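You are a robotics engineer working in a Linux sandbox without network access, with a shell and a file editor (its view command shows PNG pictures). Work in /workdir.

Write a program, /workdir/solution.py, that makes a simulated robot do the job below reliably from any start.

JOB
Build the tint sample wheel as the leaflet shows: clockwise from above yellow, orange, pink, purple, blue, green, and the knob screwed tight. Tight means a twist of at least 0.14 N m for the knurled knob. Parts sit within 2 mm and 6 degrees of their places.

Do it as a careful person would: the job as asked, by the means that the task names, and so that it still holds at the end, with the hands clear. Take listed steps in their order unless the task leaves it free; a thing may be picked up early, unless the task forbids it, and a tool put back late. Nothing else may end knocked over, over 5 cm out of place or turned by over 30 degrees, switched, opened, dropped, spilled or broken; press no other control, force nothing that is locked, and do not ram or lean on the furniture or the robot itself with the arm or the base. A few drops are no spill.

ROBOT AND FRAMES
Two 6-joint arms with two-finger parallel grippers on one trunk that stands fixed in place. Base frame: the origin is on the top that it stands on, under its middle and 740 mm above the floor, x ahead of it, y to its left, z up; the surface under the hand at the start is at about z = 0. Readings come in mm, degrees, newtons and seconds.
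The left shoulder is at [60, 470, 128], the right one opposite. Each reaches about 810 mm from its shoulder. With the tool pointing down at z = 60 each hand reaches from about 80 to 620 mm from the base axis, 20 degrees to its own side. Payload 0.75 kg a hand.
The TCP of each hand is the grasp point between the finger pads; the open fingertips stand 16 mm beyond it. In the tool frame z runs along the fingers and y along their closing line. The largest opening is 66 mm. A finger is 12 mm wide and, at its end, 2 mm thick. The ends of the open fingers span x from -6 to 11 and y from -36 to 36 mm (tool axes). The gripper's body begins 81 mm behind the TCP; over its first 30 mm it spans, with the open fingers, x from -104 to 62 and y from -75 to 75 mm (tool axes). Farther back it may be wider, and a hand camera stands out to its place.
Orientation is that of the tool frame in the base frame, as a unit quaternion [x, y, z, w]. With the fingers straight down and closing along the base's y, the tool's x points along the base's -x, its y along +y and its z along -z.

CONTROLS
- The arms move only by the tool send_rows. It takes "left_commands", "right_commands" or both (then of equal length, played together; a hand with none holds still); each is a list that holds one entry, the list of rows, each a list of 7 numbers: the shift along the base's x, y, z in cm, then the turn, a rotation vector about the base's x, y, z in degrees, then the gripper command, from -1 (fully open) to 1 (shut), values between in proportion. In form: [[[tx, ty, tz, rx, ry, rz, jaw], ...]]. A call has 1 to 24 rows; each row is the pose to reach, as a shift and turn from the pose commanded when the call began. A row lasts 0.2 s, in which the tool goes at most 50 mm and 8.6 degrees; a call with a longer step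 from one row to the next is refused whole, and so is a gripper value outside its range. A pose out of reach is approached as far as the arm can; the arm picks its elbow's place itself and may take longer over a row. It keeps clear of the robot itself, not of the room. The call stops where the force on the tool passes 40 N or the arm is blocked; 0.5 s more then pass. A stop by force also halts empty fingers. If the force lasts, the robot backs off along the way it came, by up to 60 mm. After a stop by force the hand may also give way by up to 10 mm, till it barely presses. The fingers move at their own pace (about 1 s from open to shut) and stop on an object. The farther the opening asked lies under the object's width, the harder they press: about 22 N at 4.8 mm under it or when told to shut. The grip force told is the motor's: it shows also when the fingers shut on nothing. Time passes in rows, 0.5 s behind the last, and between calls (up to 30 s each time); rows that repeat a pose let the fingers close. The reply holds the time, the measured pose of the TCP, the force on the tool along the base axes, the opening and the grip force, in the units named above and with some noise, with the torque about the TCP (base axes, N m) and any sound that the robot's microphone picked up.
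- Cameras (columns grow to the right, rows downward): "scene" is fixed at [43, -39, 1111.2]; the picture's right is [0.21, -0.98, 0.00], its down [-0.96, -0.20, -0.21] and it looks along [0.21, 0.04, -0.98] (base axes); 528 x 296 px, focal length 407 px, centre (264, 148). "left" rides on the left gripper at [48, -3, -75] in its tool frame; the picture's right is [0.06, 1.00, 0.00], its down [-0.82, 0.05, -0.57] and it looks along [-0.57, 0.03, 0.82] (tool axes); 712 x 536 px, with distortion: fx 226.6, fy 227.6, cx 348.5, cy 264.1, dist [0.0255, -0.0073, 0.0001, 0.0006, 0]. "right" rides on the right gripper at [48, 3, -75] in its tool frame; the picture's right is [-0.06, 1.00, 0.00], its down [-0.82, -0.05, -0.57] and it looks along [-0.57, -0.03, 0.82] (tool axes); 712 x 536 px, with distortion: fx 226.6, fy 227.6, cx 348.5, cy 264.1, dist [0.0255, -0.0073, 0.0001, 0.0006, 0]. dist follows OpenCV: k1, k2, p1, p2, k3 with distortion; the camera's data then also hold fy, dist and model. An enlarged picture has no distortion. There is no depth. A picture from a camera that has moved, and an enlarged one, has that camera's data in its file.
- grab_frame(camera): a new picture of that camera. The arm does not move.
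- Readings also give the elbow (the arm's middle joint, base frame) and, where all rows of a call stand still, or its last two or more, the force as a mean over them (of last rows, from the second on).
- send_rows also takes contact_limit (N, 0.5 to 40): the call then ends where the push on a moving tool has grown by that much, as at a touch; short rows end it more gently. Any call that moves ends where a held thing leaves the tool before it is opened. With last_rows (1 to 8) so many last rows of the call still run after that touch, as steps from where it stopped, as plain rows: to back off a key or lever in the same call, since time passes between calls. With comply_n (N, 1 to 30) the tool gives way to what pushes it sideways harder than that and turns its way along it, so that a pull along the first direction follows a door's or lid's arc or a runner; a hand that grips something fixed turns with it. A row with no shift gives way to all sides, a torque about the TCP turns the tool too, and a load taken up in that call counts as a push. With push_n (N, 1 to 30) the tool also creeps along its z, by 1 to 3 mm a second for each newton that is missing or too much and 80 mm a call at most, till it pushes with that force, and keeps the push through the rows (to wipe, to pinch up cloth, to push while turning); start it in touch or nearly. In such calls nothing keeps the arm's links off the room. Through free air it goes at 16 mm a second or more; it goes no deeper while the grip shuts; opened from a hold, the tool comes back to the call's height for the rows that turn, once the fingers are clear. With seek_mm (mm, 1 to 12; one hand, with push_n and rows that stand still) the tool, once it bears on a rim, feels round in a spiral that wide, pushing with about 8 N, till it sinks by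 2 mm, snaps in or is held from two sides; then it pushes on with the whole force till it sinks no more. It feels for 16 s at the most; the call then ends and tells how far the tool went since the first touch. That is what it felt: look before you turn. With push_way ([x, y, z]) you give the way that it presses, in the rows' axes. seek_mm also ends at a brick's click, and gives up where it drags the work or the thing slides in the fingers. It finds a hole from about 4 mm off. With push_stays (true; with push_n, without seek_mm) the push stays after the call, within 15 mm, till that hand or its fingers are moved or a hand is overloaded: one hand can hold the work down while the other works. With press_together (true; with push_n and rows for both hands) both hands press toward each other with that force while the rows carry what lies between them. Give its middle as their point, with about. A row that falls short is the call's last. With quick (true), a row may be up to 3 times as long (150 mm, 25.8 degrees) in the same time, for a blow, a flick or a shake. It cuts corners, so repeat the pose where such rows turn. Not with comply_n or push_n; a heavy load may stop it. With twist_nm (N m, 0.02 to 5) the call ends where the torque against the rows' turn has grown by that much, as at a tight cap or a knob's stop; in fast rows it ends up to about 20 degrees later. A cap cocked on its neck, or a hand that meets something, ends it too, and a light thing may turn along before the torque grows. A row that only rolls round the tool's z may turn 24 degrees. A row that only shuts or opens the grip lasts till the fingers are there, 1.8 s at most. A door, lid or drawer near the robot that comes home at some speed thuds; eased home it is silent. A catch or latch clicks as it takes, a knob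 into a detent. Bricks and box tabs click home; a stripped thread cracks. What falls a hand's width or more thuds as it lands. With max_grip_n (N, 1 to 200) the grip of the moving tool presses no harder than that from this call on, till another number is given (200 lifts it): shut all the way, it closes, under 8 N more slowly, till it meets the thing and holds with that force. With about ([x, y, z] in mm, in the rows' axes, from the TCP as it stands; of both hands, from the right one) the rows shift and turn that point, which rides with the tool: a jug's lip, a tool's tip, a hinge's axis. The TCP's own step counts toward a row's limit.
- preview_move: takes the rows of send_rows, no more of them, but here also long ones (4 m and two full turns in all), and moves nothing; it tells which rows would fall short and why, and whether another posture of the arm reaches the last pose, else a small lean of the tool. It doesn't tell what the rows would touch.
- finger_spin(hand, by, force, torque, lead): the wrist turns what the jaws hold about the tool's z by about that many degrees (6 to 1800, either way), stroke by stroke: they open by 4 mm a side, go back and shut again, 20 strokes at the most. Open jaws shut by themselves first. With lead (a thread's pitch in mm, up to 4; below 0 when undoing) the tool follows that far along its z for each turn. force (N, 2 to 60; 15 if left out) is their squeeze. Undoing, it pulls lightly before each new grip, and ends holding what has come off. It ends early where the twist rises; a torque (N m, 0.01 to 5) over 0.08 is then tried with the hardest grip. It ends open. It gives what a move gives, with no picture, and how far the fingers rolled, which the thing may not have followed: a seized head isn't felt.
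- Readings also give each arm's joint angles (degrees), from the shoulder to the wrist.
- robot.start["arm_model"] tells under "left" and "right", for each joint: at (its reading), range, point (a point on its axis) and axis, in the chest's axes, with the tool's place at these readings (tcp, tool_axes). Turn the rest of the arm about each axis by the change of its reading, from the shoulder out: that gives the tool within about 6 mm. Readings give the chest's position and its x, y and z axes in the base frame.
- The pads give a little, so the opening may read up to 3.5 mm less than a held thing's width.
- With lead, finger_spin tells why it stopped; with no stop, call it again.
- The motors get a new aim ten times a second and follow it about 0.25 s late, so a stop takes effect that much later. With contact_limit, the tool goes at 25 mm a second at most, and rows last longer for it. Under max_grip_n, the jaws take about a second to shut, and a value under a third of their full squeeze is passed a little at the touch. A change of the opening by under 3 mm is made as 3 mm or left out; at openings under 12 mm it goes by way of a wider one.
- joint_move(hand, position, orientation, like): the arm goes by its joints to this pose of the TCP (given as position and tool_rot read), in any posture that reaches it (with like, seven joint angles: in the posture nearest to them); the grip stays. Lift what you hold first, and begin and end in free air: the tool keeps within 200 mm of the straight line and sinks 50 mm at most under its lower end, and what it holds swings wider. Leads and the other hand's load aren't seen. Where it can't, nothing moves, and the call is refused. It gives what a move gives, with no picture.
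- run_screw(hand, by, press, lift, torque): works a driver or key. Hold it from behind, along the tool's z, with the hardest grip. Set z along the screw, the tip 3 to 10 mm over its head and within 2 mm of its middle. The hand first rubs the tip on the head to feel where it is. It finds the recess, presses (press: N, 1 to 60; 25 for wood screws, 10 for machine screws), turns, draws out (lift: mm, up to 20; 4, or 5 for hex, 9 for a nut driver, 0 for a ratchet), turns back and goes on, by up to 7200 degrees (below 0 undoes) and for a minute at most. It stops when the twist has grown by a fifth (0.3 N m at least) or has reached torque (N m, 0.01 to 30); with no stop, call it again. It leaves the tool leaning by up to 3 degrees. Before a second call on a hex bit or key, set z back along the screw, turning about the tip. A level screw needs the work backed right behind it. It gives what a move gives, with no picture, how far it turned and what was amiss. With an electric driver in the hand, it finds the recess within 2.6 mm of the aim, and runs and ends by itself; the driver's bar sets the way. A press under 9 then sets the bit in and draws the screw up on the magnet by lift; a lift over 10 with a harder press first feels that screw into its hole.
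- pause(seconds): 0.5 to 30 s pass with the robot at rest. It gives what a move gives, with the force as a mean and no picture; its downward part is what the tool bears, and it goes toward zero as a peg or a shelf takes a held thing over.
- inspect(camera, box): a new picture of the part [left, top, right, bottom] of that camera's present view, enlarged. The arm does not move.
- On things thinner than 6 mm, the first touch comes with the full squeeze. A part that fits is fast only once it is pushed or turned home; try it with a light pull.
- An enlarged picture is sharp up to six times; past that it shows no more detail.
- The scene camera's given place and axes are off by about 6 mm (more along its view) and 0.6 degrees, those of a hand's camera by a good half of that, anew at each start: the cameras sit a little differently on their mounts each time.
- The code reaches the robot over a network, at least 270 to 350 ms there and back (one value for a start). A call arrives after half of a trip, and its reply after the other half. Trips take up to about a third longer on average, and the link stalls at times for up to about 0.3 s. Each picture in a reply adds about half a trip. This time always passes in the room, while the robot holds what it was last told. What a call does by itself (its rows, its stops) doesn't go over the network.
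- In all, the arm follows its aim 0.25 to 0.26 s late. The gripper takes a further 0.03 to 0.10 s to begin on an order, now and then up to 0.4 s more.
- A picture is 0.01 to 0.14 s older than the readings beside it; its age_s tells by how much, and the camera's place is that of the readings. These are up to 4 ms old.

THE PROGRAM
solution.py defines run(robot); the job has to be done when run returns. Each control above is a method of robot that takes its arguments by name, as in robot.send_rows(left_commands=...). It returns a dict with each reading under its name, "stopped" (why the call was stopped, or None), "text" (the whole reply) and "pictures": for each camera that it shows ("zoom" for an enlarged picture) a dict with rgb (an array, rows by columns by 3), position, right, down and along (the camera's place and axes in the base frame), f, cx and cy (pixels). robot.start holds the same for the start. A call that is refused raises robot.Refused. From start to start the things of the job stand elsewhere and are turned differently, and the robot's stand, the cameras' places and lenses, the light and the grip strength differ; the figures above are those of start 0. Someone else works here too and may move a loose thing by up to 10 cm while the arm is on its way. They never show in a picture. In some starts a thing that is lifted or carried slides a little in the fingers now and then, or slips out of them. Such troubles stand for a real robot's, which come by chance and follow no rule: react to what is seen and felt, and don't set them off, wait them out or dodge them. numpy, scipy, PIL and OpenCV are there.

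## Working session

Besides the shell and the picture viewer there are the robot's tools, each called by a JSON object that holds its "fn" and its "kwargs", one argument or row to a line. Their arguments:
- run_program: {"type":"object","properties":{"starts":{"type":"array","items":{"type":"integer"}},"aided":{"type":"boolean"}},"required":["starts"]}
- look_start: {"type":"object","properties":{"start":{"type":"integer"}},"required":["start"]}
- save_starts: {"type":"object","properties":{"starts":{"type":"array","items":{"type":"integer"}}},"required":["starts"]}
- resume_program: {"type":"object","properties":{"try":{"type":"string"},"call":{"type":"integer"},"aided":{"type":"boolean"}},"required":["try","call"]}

Start 0 reads:
t: 0.0
left_position: [395.7, 471.8, 278.7]
left_tool_rot: [-0.001, 1.0, -0.001, -0.01]
left_force: [-0.8, 0.8, -0.3]
left_moment: [0.03, 0.01, 0.01]
left_width: 65.9
left_grasp_force: 0.0
left_joint angles: [-0.3, -3.0, 0.0, 83.8, 0.1, 100.4, -0.3]
left_elbow: [103.9, 469.9, 431.2]
right_position: [278.0, -395.2, 285.8]
right_tool_rot: [0.004, 1.0, -0.004, -0.008]
right_force: [-0.2, -0.8, 0.2]
right_moment: [0.0, 0.0, 0.0]
right_width: 65.9
right_grasp_force: 0.1
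right_joint angles: [19.0, -22.7, 0.0, 101.6, 0.0, 102.1, 19.5]
right_elbow: [3.1, -490.1, 428.0]
chest position: [0.1, 0.3, 128.0]
chest axes: [[1.0, 0.0004, 0.0], [-0.0004, 1.0, 0.0], [0.0, 0.0, 1.0]]
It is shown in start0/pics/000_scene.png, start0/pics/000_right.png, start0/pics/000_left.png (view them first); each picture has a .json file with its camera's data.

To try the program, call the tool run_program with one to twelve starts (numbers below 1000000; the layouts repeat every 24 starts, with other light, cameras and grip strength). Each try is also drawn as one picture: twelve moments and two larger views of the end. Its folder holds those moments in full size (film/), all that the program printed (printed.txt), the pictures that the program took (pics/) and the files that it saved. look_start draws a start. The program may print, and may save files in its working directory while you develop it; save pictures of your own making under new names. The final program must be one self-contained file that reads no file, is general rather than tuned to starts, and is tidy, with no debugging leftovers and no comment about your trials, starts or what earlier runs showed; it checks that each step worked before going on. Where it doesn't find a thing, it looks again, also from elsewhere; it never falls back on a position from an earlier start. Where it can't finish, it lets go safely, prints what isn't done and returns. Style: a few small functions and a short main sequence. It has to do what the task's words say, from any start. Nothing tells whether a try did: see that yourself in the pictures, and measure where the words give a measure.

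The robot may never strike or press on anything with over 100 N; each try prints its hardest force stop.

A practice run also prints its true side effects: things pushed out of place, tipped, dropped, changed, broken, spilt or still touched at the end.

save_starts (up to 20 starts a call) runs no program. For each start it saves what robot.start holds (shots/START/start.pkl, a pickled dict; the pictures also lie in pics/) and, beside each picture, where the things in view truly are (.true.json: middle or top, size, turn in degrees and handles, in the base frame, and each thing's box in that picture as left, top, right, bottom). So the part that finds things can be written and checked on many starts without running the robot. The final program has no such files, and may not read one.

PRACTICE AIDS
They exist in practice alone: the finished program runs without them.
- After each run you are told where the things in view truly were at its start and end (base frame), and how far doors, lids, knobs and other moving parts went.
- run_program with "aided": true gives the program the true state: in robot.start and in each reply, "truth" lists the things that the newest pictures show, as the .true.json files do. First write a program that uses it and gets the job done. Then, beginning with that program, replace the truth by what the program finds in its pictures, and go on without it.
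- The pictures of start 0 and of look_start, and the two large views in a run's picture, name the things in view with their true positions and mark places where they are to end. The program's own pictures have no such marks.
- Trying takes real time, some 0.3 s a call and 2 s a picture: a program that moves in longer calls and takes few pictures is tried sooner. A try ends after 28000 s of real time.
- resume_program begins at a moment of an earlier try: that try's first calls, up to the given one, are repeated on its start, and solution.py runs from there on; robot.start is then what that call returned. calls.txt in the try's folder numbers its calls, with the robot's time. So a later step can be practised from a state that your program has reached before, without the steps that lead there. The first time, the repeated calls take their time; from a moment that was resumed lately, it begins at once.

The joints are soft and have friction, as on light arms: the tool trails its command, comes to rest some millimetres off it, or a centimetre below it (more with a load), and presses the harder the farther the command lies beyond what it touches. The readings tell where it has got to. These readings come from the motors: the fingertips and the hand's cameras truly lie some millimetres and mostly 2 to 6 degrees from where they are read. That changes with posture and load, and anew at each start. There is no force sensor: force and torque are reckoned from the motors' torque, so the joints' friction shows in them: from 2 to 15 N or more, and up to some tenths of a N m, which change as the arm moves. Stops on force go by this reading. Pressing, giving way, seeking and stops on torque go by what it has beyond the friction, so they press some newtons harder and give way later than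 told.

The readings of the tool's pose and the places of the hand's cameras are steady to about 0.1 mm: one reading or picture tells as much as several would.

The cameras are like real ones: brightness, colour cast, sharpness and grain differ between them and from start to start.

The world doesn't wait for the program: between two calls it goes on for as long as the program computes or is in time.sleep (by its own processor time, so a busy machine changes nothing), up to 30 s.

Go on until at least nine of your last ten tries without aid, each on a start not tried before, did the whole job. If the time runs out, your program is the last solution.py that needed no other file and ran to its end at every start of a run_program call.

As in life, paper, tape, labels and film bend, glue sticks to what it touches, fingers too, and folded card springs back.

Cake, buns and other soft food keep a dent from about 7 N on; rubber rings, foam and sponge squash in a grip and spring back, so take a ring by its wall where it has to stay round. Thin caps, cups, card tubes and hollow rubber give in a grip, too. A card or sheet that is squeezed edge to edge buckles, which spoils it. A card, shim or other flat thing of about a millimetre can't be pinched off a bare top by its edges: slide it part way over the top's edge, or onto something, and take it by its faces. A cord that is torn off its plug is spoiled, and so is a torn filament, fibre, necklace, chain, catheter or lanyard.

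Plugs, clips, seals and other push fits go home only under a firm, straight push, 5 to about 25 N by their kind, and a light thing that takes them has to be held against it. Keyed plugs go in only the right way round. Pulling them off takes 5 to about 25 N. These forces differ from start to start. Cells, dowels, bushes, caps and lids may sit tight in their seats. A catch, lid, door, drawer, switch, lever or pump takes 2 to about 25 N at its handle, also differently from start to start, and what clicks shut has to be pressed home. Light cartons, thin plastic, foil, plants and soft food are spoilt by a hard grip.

```bash
cd /workdir; ls -laR . | head -50; for f in start0/pics/*.json; do echo $f; cat $f; echo; done
```

```text
.:
total 16
drwxr-xr-x  4 agent agent 4096 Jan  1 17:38 .
drwxr-xr-x 22 root  root  4096 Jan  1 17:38 ..
drwxr-xr-x  2 agent agent 4096 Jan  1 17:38 pics
drwxr-xr-x  3 agent agent 4096 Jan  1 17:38 start0

./pics:
total 8
drwxr-xr-x 2 agent agent 4096 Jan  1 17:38 .
drwxr-xr-x 4 agent agent 4096 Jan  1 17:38 ..

./start0:
total 12
drwxr-xr-x 3 agent agent 4096 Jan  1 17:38 .
drwxr-xr-x 4 agent agent 4096 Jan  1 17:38 ..
drwxr-xr-x 2 agent agent 4096 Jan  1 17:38 pics

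./start0/pics:
total 1260
drwxr-xr-x 2 agent agent   4096 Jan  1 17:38 .
drwxr-xr-x 3 agent agent   4096 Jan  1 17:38 ..
-rw-r--r-- 1 agent agent    274 Jan  1  1970 000_left.json
-rw-r--r-- 1 agent agent 421756 Jan  1  1970 000_left.png
-rw-r--r-- 1 agent agent    276 Jan  1  1970 000_right.json
-rw-r--r-- 1 agent agent 565762 Jan  1  1970 000_right.png
-rw-r--r-- 1 agent agent    195 Jan  1  1970 000_scene.json
-rw-r--r-- 1 agent agent 274445 Jan  1  1970 000_scene.png
start0/pics/000_left.json
{"position": [349.8, 468.8, 355.2], "right": [-0.0613, 0.9981, -0.0013], "down": [0.8275, 0.0517, 0.5591], "along": [0.5582, 0.0332, -0.8291], "f": 226.6, "cx": 348.5, "cy": 264.1, "fy": 227.6, "dist": [0.0255, -0.0073, 0.0001, 0.0006, 0], "model": "radial", "age_s": 0.047}
start0/pics/000_right.json
{"position": [231.0, -391.8, 361.4], "right": [0.0692, 0.9976, -0.0078], "down": [0.8247, -0.0529, 0.5631], "along": [0.5613, -0.0454, -0.8264], "f": 226.6, "cx": 348.5, "cy": 264.1, "fy": 227.6, "dist": [0.0255, -0.0073, 0.0001, 0.0006, 0], "model": "radial", "age_s": 0.042}
start0/pics/000_scene.json
{"position": [43.0, -39.0, 1111.2], "right": [0.2065, -0.9784, 0.0], "down": [-0.9557, -0.2017, -0.2145], "along": [0.2099, 0.0443, -0.9767], "f": 406.6, "cx": 264.0, "cy": 148.0, "age_s": 0.021}
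```

View /workdir/start0/pics/000_scene.png

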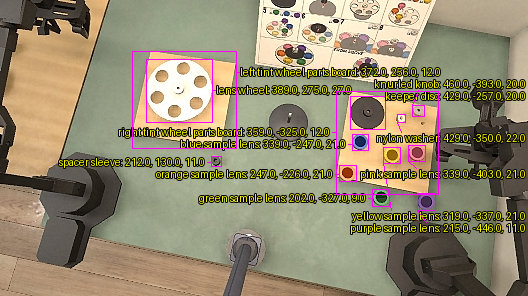

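View /workdir/start0/pics/000_right.png

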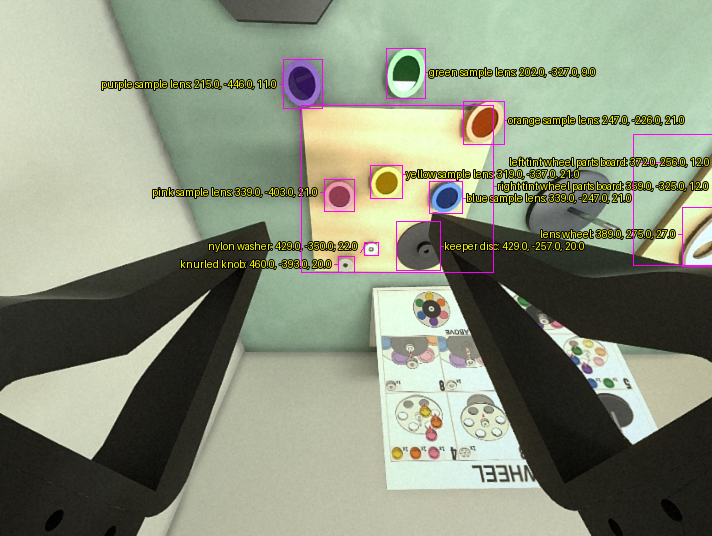

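View /workdir/start0/pics/000_left.png

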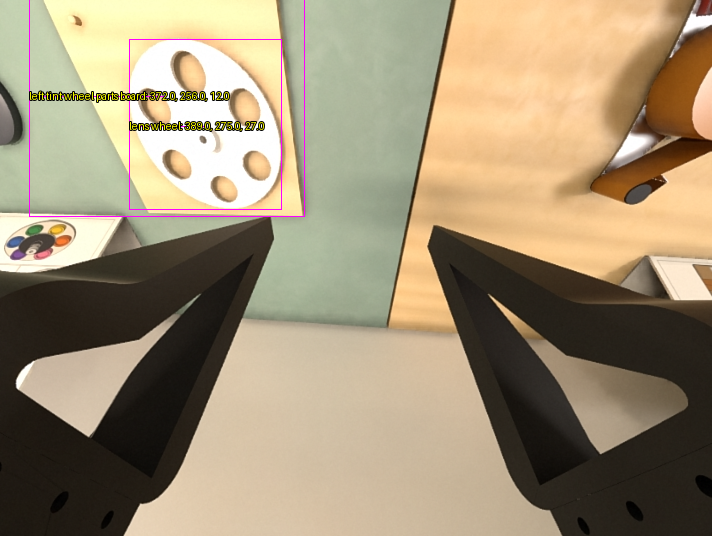

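{"fn": "save_starts", "kwargs": {
  "starts": [0,1,2,3,4,5,6,7,8,9,10,11]
}}

```text
shots/0: start.pkl, pics/000_scene.true.json, pics/000_right.true.json, pics/000_left.true.json
shots/1: start.pkl, pics/000_scene.true.json, pics/000_right.true.json, pics/000_left.true.json
shots/2: start.pkl, pics/000_scene.true.json, pics/000_right.true.json, pics/000_left.true.json
shots/3: start.pkl, pics/000_scene.true.json, pics/000_right.true.json, pics/000_left.true.json
shots/4: start.pkl, pics/000_scene.true.json, pics/000_right.true.json, pics/000_left.true.json
shots/5: start.pkl, pics/000_scene.true.json, pics/000_right.true.json, pics/000_left.true.json
shots/6: start.pkl, pics/000_scene.true.json, pics/000_right.true.json, pics/000_left.true.json
shots/7: start.pkl, pics/000_scene.true.json, pics/000_right.true.json, pics/000_left.true.json
shots/8: start.pkl, pics/000_scene.true.json, pics/000_right.true.json, pics/000_left.true.json
shots/9: start.pkl, pics/000_scene.true.json, pics/000_right.true.json, pics/000_left.true.json
shots/10: start.pkl, pics/000_scene.true.json, pics/000_right.true.json, pics/000_left.true.json
shots/11: start.pkl, pics/000_scene.true.json, pics/000_right.true.json, pics/000_left.true.json
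```

```bash
cd /workdir; cat > solution.py <<'EOF'
import pickle
from PIL import Image
def run(robot):
    print({k:v for k,v in robot.start.items() if k not in ('pictures',)})
    print([m for m in dir(robot) if not m.startswith('__')])
    r = robot.inspect(camera='scene', box=[250,0,440,100])
    print(r['text'])
    print({k:{kk:vv for kk,vv in v.items() if kk!='rgb'} for k,v in r['pictures'].items()})
    for box in ([250,0,350,60],[330,0,440,60],[250,30,350,95],[330,30,440,95],[120,40,240,170],[255,90,325,150],[330,85,450,215]):
        r = robot.inspect(camera='scene', box=box)
    r = robot.inspect(camera='right', box=[360,280,660,500])
    print(r['text'])
    print({k:{kk:vv for kk,vv in v.items() if kk!='rgb'} for k,v in r['pictures'].items()})
EOF
nproc; free -g; python3 -c "import cv2, scipy, numpy; print(cv2.__version__, scipy.__version__, numpy.__version__)"; pip list 2>/dev/null
```

```text
2
               total        used        free      shared  buff/cache   available
Mem:               3           0           3           0           0           3
Swap:              0           0           0
4.12.0 1.16.1 2.3.5
```

{"fn": "run_program", "kwargs": {
  "starts": [0],
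  "aided": true
}}

```text
start 0: the program ran to its end; ended at 4 s after 9 calls; force stops 0; side effects: none; picture: runs/002_start0/film.png
truly, at the start (base frame, mm): spacer sleeve middle [212.0, 130.0, 11.0], turned -64.0 degrees; lens wheel middle [389.0, 275.0, 27.0], turned -87.0 degrees; yellow sample lens middle [319.0, -337.0, 21.0], turned 28.0 degrees; orange sample lens middle [247.0, -226.0, 21.0], turned -56.0 degrees; pink sample lens middle [339.0, -403.0, 21.0], turned -90.0 degrees; purple sample lens middle [215.0, -446.0, 11.0], turned 19.0 degrees; blue sample lens middle [339.0, -247.0, 21.0], turned -90.0 degrees; green sample lens middle [202.0, -327.0, 9.0], turned 89.0 degrees; keeper disc middle [429.0, -257.0, 20.0], turned -90.0 degrees; nylon washer middle [429.0, -350.0, 22.0], turned -90.0 degrees; knurled knob middle [460.0, -393.0, 20.0], turned -22.0 degrees; right tint wheel parts board middle [359.0, -325.0, 12.0], turned -90.0 degrees; left tint wheel parts board middle [372.0, 256.0, 12.0], turned -87.0 degrees
truly, at the end (base frame, mm): spacer sleeve middle [212.0, 130.0, 11.0], turned -64.0 degrees; lens wheel middle [389.0, 275.0, 27.0], turned -87.0 degrees; yellow sample lens middle [319.0, -337.0, 21.0], turned 28.0 degrees; orange sample lens middle [247.0, -226.0, 21.0], turned -56.0 degrees; pink sample lens middle [339.0, -403.0, 21.0], turned -90.0 degrees; purple sample lens middle [215.0, -446.0, 11.0], turned 19.0 degrees; blue sample lens middle [339.0, -247.0, 21.0], turned -90.0 degrees; green sample lens middle [202.0, -327.0, 9.0], turned 89.0 degrees; keeper disc middle [429.0, -257.0, 20.0], turned -90.0 degrees; nylon washer middle [429.0, -350.0, 22.0], turned -90.0 degrees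; knurled knob middle [460.0, -393.0, 20.0], turned -22.0 degrees; right tint wheel parts board middle [359.0, -325.0, 12.0], turned -90.0 degrees; left tint wheel parts board middle [372.0, 256.0, 12.0], turned -87.0 degrees
': 'knurled knob', 'centre': [460.0, -393.0, 20.0], 'size': [28.0, 28.0, 15.0], 'yaw': -22.0, 'tilt': 0, 'foot_top_z': [12.0, 27.0]}, {'name': 'right tint wheel parts board', 'centre': [359.0, -325.0, 12.0], 'size': [250.0, 250.0, 23.0], 'yaw': -90.0, 'tilt': 0, 'foot_top_z': [0.0, 23.0]}, {'name': 'left tint wheel parts board', 'centre': [372.0, 256.0, 12.0], 'size': [250.0, 250.0, 24.0], 'yaw': -87.0, 'tilt': 0, 'foot_top_z': [0.0, 24.0]}], 'arm_model': {'left': {'at': [-0.34, -2.95, 0.0, 83.79, 0.1, 100.35, -0.31], 'range': [[-175.0, 175.0], [-104.0, 70.0], [0.0, 0.0], [2.0, 178.0], [-175.0, 175.0], [-105.0, 126.0], [-175.0, 175.0]], 'point': [[60.0, 470.0, -48.0], [60.0, 470.0, 0.0], [60.0, 470.0, 0.0], [104.0, 470.3, 302.7], [301.5, 471.5, 334.5], [400.2, 472.0, 350.5], [398.0, 471.9, 245.7]], 'axis': [[0.0, 0.0, -1.0], [-0.006, 1.0, 0.0], [0.0, 0.0, 0.0], [-0.006, 1.0, 0.0], [-0.9872, -0.0059, -0.1592], [-0.0057, 1.0, -0.0017], [0.0208, 0.0018, 0.9998]], 'slides': [False, False, False, False, False, False, False], 'tcp': [396.1, 471.7, 150.8], 'tool_axes': [[-0.9998, -0.0011, 0.02], [-0.0011, 1.0, -0.0017], [-0.02, -0.0018, -0.9998]]}, 'right': {'at': [18.97, -22.67, 0.0, 101.56, -0.03, 102.14, 19.47], 'range': [[-175.0, 175.0], [-104.0, 70.0], [0.0, 0.0], [2.0, 178.0], [-175.0, 175.0], [-105.0, 126.0], [-175.0, 175.0]], 'point': [[60.0, -470.0, -48.0], [60.0, -470.0, 0.0], [60.0, -470.0, 0.0], [2.6, -489.7, 299.8], [188.2, -425.9, 338.3], [281.0, -394.0, 357.6], [279.3, -394.7, 252.9]], 'axis': [[0.0, 0.0, 1.0], [-0.325, 0.9457, 0.0], [0.0, 0.0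, 0.0], [-0.325, 0.9457, 0.0], [0.928, 0.3189, 0.1926], [-0.3249, 0.9458, -0.0006], [-0.0169, -0.0064, -0.9998]], 'slides': [False, False, False, False, False, False, False], 'tcp': [277.7, -395.3, 157.9], 'tool_axes': [[-0.9998, 0.0097, 0.016], [0.0096, 0.9999, -0.0066], [-0.0161, -0.0064, -0.9999]]}}}
['Refused', '_answer', '_n', 'start']
2.78 times; it has an f, cx and cy of its own
{'zoom': {'position': array([  43. ,  -39. , 1111.2]), 'right': array([ 0.2065, -0.9784,  0.    ]), 'down': array([-0.9557, -0.2017, -0.2145]), 'along': array([ 0.2099,  0.0443, -0.9767]), 'f': 1130.0, 'cx': 38.9, 'cy': 411.3, 'age_s': 0.021}}
2.41 times; it has an f, cx and cy of its own
{'zoom': {'position': array([ 230.9, -391.9,  361.4]), 'right': array([ 0.0696,  0.9976, -0.0082]), 'down': array([ 0.8244, -0.0529,  0.5635]), 'along': array([ 0.5617, -0.046 , -0.8261]), 'f': 546.1, 'cx': -26.9, 'cy': -28.1, 'age_s': 0.046}}
```

```bash
cd /workdir; ls -R runs | head -60; cat runs/002_start0/printed.txt | head -c 6000; echo; cat runs/002_start0/calls.txt; cat shots/0/pics/000_scene.true.json
```

```text
runs:
002_start0

runs/002_start0:
calls.txt
film
film.png
pics
printed.txt
solution.py

runs/002_start0/film:
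00_0s.png
01_0s.png
02_0s.png
03_0s.png
04_0s.png
05_0s.png
06_4s.png
07_4s.png
08_4s.png
09_4s.png
10_4s.png
11_4s.png

runs/002_start0/pics:
000_left.json
000_left.png
000_right.json
000_right.png
000_scene.json
000_scene.png
001_zoom.json
001_zoom.png
002_zoom.json
002_zoom.png
003_zoom.json
003_zoom.png
004_zoom.json
004_zoom.png
005_zoom.json
005_zoom.png
006_zoom.json
006_zoom.png
007_zoom.json
007_zoom.png
008_zoom.json
008_zoom.png
009_zoom.json
009_zoom.png
{'stopped': None, 'text': 't: 0.0\nleft_position: [395.7, 471.8, 278.7]\nleft_tool_rot: [-0.001, 1.0, -0.001, -0.01]\nleft_force: [-0.8, 0.8, -0.3]\nleft_moment: [0.03, 0.01, 0.01]\nleft_width: 65.9\nleft_grasp_force: 0.0\nleft_joint angles: [-0.3, -3.0, 0.0, 83.8, 0.1, 100.4, -0.3]\nleft_elbow: [103.9, 469.9, 431.2]\nright_position: [278.0, -395.2, 285.8]\nright_tool_rot: [0.004, 1.0, -0.004, -0.008]\nright_force: [-0.2, -0.8, 0.2]\nright_moment: [0.0, 0.0, 0.0]\nright_width: 65.9\nright_grasp_force: 0.1\nright_joint angles: [19.0, -22.7, 0.0, 101.6, 0.0, 102.1, 19.5]\nright_elbow: [3.1, -490.1, 428.0]\nchest position: [0.1, 0.3, 128.0]\nchest axes: [[1.0, 0.0004, 0.0], [-0.0004, 1.0, 0.0], [0.0, 0.0, 1.0]]', 't': 0.0, 'left_position': [395.7, 471.8, 278.7], 'left_tool_rot': [-0.001, 1.0, -0.001, -0.01], 'left_force': [-0.8, 0.8, -0.3], 'left_moment': [0.03, 0.01, 0.01], 'left_width': 65.9, 'left_grasp_force': 0.0, 'left_joint angles': [-0.3, -3.0, 0.0, 83.8, 0.1, 100.4, -0.3], 'left_elbow': [103.9, 469.9, 431.2], 'right_position': [278.0, -395.2, 285.8], 'right_tool_rot': [0.004, 1.0, -0.004, -0.008], 'right_force': [-0.2, -0.8, 0.2], 'right_moment': [0.0, 0.0, 0.0], 'right_width': 65.9, 'right_grasp_force': 0.1, 'right_joint angles': [19.0, -22.7, 0.0, 101.6, 0.0, 102.1, 19.5], 'right_elbow': [3.1, -490.1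, 428.0], 'chest position': [0.1, 0.3, 128.0], 'chest axes': [[1.0, 0.0004, 0.0], [-0.0004, 1.0, 0.0], [0.0, 0.0, 1.0]], 'truth': [{'name': 'spacer sleeve', 'centre': [212.0, 130.0, 11.0], 'size': [24.0, 24.0, 22.0], 'yaw': -64.0, 'tilt': 0, 'foot_top_z': [0.0, 22.0]}, {'name': 'lens wheel', 'centre': [389.0, 275.0, 27.0], 'size': [184.0, 184.0, 18.0], 'yaw': -87.0, 'tilt': 0, 'foot_top_z': [18.0, 36.0]}, {'name': 'yellow sample lens', 'centre': [319.0, -337.0, 21.0], 'size': [43.0, 43.0, 17.0], 'yaw': 28.0, 'tilt': 0, 'foot_top_z': [12.0, 29.0]}, {'name': 'orange sample lens', 'centre': [247.0, -226.0, 21.0], 'size': [43.0, 43.0, 17.0], 'yaw': -56.0, 'tilt': 0, 'foot_top_z': [12.0, 29.0]}, {'name': 'pink sample lens', 'centre': [339.0, -403.0, 21.0], 'size': [43.0, 43.0, 17.0], 'yaw': -90.0, 'tilt': 0, 'foot_top_z': [12.0, 29.0]}, {'name': 'purple sample lens', 'centre': [215.0, -446.0, 11.0], 'size': [43.0, 43.0, 17.0], 'yaw': 19.0, 'tilt': 10, 'foot_top_z': [-2.0, 24.0]}, {'name': 'blue sample lens', 'centre': [339.0, -247.0, 21.0], 'size': [43.0, 43.0, 17.0], 'yaw': -90.0, 'tilt': 0, 'foot_top_z': [12.0, 29.0]}, {'name': 'green sample lens', 'centre': [202.0, -327.0, 9.0], 'size': [43.0, 43.0, 17.0], 'yaw': 89.0, 'tilt': 0, 'foot_top_z': [0.0, 17.0]}, {'name': 'keeper disc', 'centre': [429.0, -257.0, 20.0], 'size': [96.0, 96.0, 16.0], 'yaw': -90.0, 'tilt': 0, 'foot_top_z': [12.0, 28.0]}, {'name': 'nylon washer', 'centre': [429.0, -350.0, 22.0], 'size': [22.0, 22.0, 5.0], 'yaw': -90.0, 'tilt': 0, 'foot_top_z': [19.0, 24.0]}, {'name': 'knurled knob', 'centre': [460.0, -393.0, 20.0], 'size': [28.0, 28.0, 15.0], 'yaw': -22.0, 'tilt': 0, 'foot_top_z': [12.0, 27.0]}, {'name': 'right tint wheel parts board', 'centre': [359.0, -325.0, 12.0], 'size': [250.0, 250.0, 23.0], 'yaw':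 -90.0, 'tilt': 0, 'foot_top_z': [0.0, 23.0]}, {'name': 'left tint wheel parts board', 'centre': [372.0, 256.0, 12.0], 'size': [250.0, 250.0, 24.0], 'yaw': -87.0, 'tilt': 0, 'foot_top_z': [0.0, 24.0]}], 'arm_model': {'left': {'at': [-0.34, -2.95, 0.0, 83.79, 0.1, 100.35, -0.31], 'range': [[-175.0, 175.0], [-104.0, 70.0], [0.0, 0.0], [2.0, 178.0], [-175.0, 175.0], [-105.0, 126.0], [-175.0, 175.0]], 'point': [[60.0, 470.0, -48.0], [60.0, 470.0, 0.0], [60.0, 470.0, 0.0], [104.0, 470.3, 302.7], [301.5, 471.5, 334.5], [400.2, 472.0, 350.5], [398.0, 471.9, 245.7]], 'axis': [[0.0, 0.0, -1.0], [-0.006, 1.0, 0.0], [0.0, 0.0, 0.0], [-0.006, 1.0, 0.0], [-0.9872, -0.0059, -0.1592], [-0.0057, 1.0, -0.0017], [0.0208, 0.0018, 0.9998]], 'slides': [False, False, False, False, False, False, False], 'tcp': [396.1, 471.7, 150.8], 'tool_axes': [[-0.9998, -0.0011, 0.02], [-0.0011, 1.0, -0.0017], [-0.02, -0.0018, -0.9998]]}, 'right': {'at': [18.97, -22.67, 0.0, 101.56, -0.03, 102.14, 19.47], 'range': [[-175.0, 175.0], [-104.0, 70.0], [0.0, 0.0], [2.0, 178.0], [-175.0, 175.0], [-105.0, 126.0], [-175.0, 175.0]], 'point': [[60.0, -470.0, -48.0], [60.0, -470.0, 0.0], [60.0, -470.0, 0.0], [2.6, -489.7, 299.8], [188.2, -425.9, 338.3], [281.0, -394.0, 357.6], [279.3, -394.7, 252.9]], 'axis': [[0.0, 0.0, 1.0], [-0.325, 0.9457, 0.0], [0.0, 0.0, 0.0], [-0.325, 0.9457, 0.0], [0.928, 0.3189, 0.1926], [-0.3249, 0.9458, -0.0006], [-0.0169, -0.0064, -0.9998]], 'slides': [False, False, False, False, False, False, False], 'tcp': [277.7, -395.3, 157.9], 'tool_axes': [[-0.9998, 0.0097, 0.016], [0.0096, 0.9999, -0.0066], [-0.0161, -0.0064, -0.9999]]}}}
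['Refused', '_answer', '_n', 'start']
2.78 times; it has an f, cx and cy of its own
{'zoom': {'position': array([  43. ,  -39. , 1111.2]), 'right': array([ 0.2065, -0.9784,  0.    ]), 'down': array([-0.9557, -0.2017, -0.2145]), 'along': array([ 0.2099,  0.0443, -0.9767]), 'f': 1130.0, 'cx': 38.9, 'cy': 411.3, 'age_s': 0.021}}
2.41 times; it has an f, cx and cy of its own
{'zoom': {'position': array([ 230.9, -391.9,  361.4]), 'right': array([ 0.0696,  0.9976, -0.0082]), 'down': array([ 0.8244, -0.0529,  0.5635]), 'along': array([ 0.5617, -0.046 , -0.8261]), 'f': 546.1, 'cx': -26.9, 'cy': -28.1, 'age_s': 0.046}}

1 0.2 s inspect
2 0.6 s inspect
3 1.1 s inspect
4 1.6 s inspect
5 2.1 s inspect
6 2.6 s inspect
7 3.1 s inspect
8 3.5 s inspect
9 4.0 s inspect
{"time_s": 0.0, "things": [{"name": "spacer sleeve", "centre": [212.0, 130.0, 11.0], "size": [24.0, 24.0, 22.0], "yaw": -64.0, "tilt": 0, "foot_top_z": [0.0, 22.0], "box": [211, 156, 221, 166]}, {"name": "lens wheel", "centre": [389.0, 275.0, 27.0], "size": [184.0, 184.0, 18.0], "yaw": -87.0, "tilt": 0, "foot_top_z": [18.0, 36.0], "box": [146, 59, 212, 122]}, {"name": "yellow sample lens", "centre": [319.0, -337.0, 21.0], "size": [43.0, 43.0, 17.0], "yaw": 28.0, "tilt": 0, "foot_top_z": [12.0, 29.0], "box": [383, 147, 400, 163]}, {"name": "orange sample lens", "centre": [247.0, -226.0, 21.0], "size": [43.0, 43.0, 17.0], "yaw": -56.0, "tilt": 0, "foot_top_z": [12.0, 29.0], "box": [339, 165, 356, 181]}, {"name": "pink sample lens", "centre": [339.0, -403.0, 21.0], "size": [43.0, 43.0, 17.0], "yaw": -90.0, "tilt": 0, "foot_top_z": [12.0, 29.0], "box": [408, 145, 425, 161]}, {"name": "purple sample lens", "centre": [215.0, -446.0, 11.0], "size": [43.0, 43.0, 17.0], "yaw": 19.0, "tilt": 10, "foot_top_z": [-2.0, 24.0], "box": [417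, 193, 435, 210]}, {"name": "blue sample lens", "centre": [339.0, -247.0, 21.0], "size": [43.0, 43.0, 17.0], "yaw": -90.0, "tilt": 0, "foot_top_z": [12.0, 29.0], "box": [352, 134, 368, 150]}, {"name": "green sample lens", "centre": [202.0, -327.0, 9.0], "size": [43.0, 43.0, 17.0], "yaw": 89.0, "tilt": 0, "foot_top_z": [0.0, 17.0], "box": [372, 189, 389, 206]}, {"name": "keeper disc", "centre": [429.0, -257.0, 20.0], "size": [96.0, 96.0, 16.0], "yaw": -90.0, "tilt": 0, "foot_top_z": [12.0, 28.0], "box": [350, 96, 385, 129]}, {"name": "nylon washer", "centre": [429.0, -350.0, 22.0], "size": [22.0, 22.0, 5.0], "yaw": -90.0, "tilt": 0, "foot_top_z": [19.0, 24.0], "box": [397, 114, 405, 122]}, {"name": "knurled knob", "centre": [460.0, -393.0, 20.0], "size": [28.0, 28.0, 15.0], "yaw": -22.0, "tilt": 0, "foot_top_z": [12.0, 27.0], "box": [412, 105, 424, 116]}, {"name": "right tint wheel parts board", "centre": [359.0, -325.0, 12.0], "size": [250.0, 250.0, 23.0], "yaw": -90.0, "tilt": 0, "foot_top_z": [0.0, 23.0], "box": [336, 91, 438, 194]}, {"name": "left tint wheel parts board", "centre": [372.0, 256.0, 12.0], "size": [250.0, 250.0, 24.0], "yaw": -87.0, "tilt": 0, "foot_top_z": [0.0, 24.0], "box": [132, 51, 236, 148]}]}
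```

View /workdir/runs/002_start0/film.png

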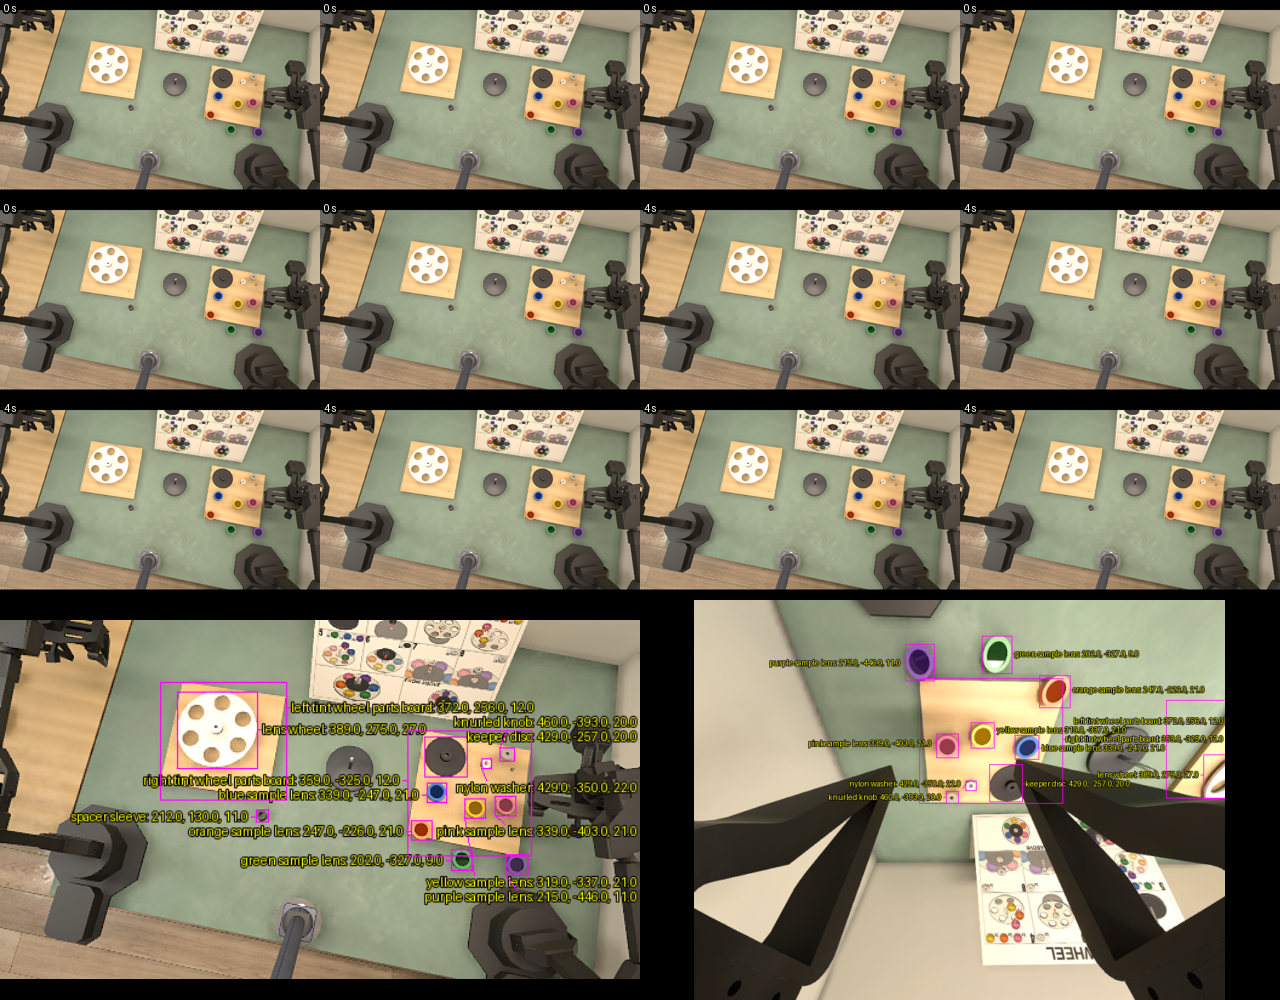

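```bash
cd /workdir; cat > mont.py <<'EOF'
import sys
from PIL import Image, ImageDraw
def mont(files, out, cols=3, w=None, labels=None):
    ims=[Image.open(f).convert('RGB') if isinstance(f,str) else Image.fromarray(f) for f in files]
    if w: ims=[i.resize((w,int(i.height*w/i.width)),Image.LANCZOS) for i in ims]
    W=max(i.width for i in ims);H=max(i.height for i in ims)
    rows=(len(ims)+cols-1)//cols
    M=Image.new('RGB',(W*cols,H*rows))
    d=ImageDraw.Draw(M)
    for k,i in enumerate(ims):
        M.paste(i,((k%cols)*W,(k//cols)*H))
        t=labels[k] if labels else (files[k] if isinstance(files[k],str) else str(k))
        d.text(((k%cols)*W+3,(k//cols)*H+3),str(t)[-40:],fill=(255,0,0))
    M.save(out)
if __name__=='__main__':
    mont(sys.argv[4:],sys.argv[1],int(sys.argv[2]),int(sys.argv[3]) or None)
EOF
python3 mont.py /tmp/a.png 3 0 runs/002_start0/pics/00[1-8]_zoom.png; python3 mont.py /tmp/b.png 3 0 $(for i in 0 1 2 3 4 5 6 7 8 9 10 11; do echo shots/$i/pics/000_scene.png; done)
```

```text
(no output)
```

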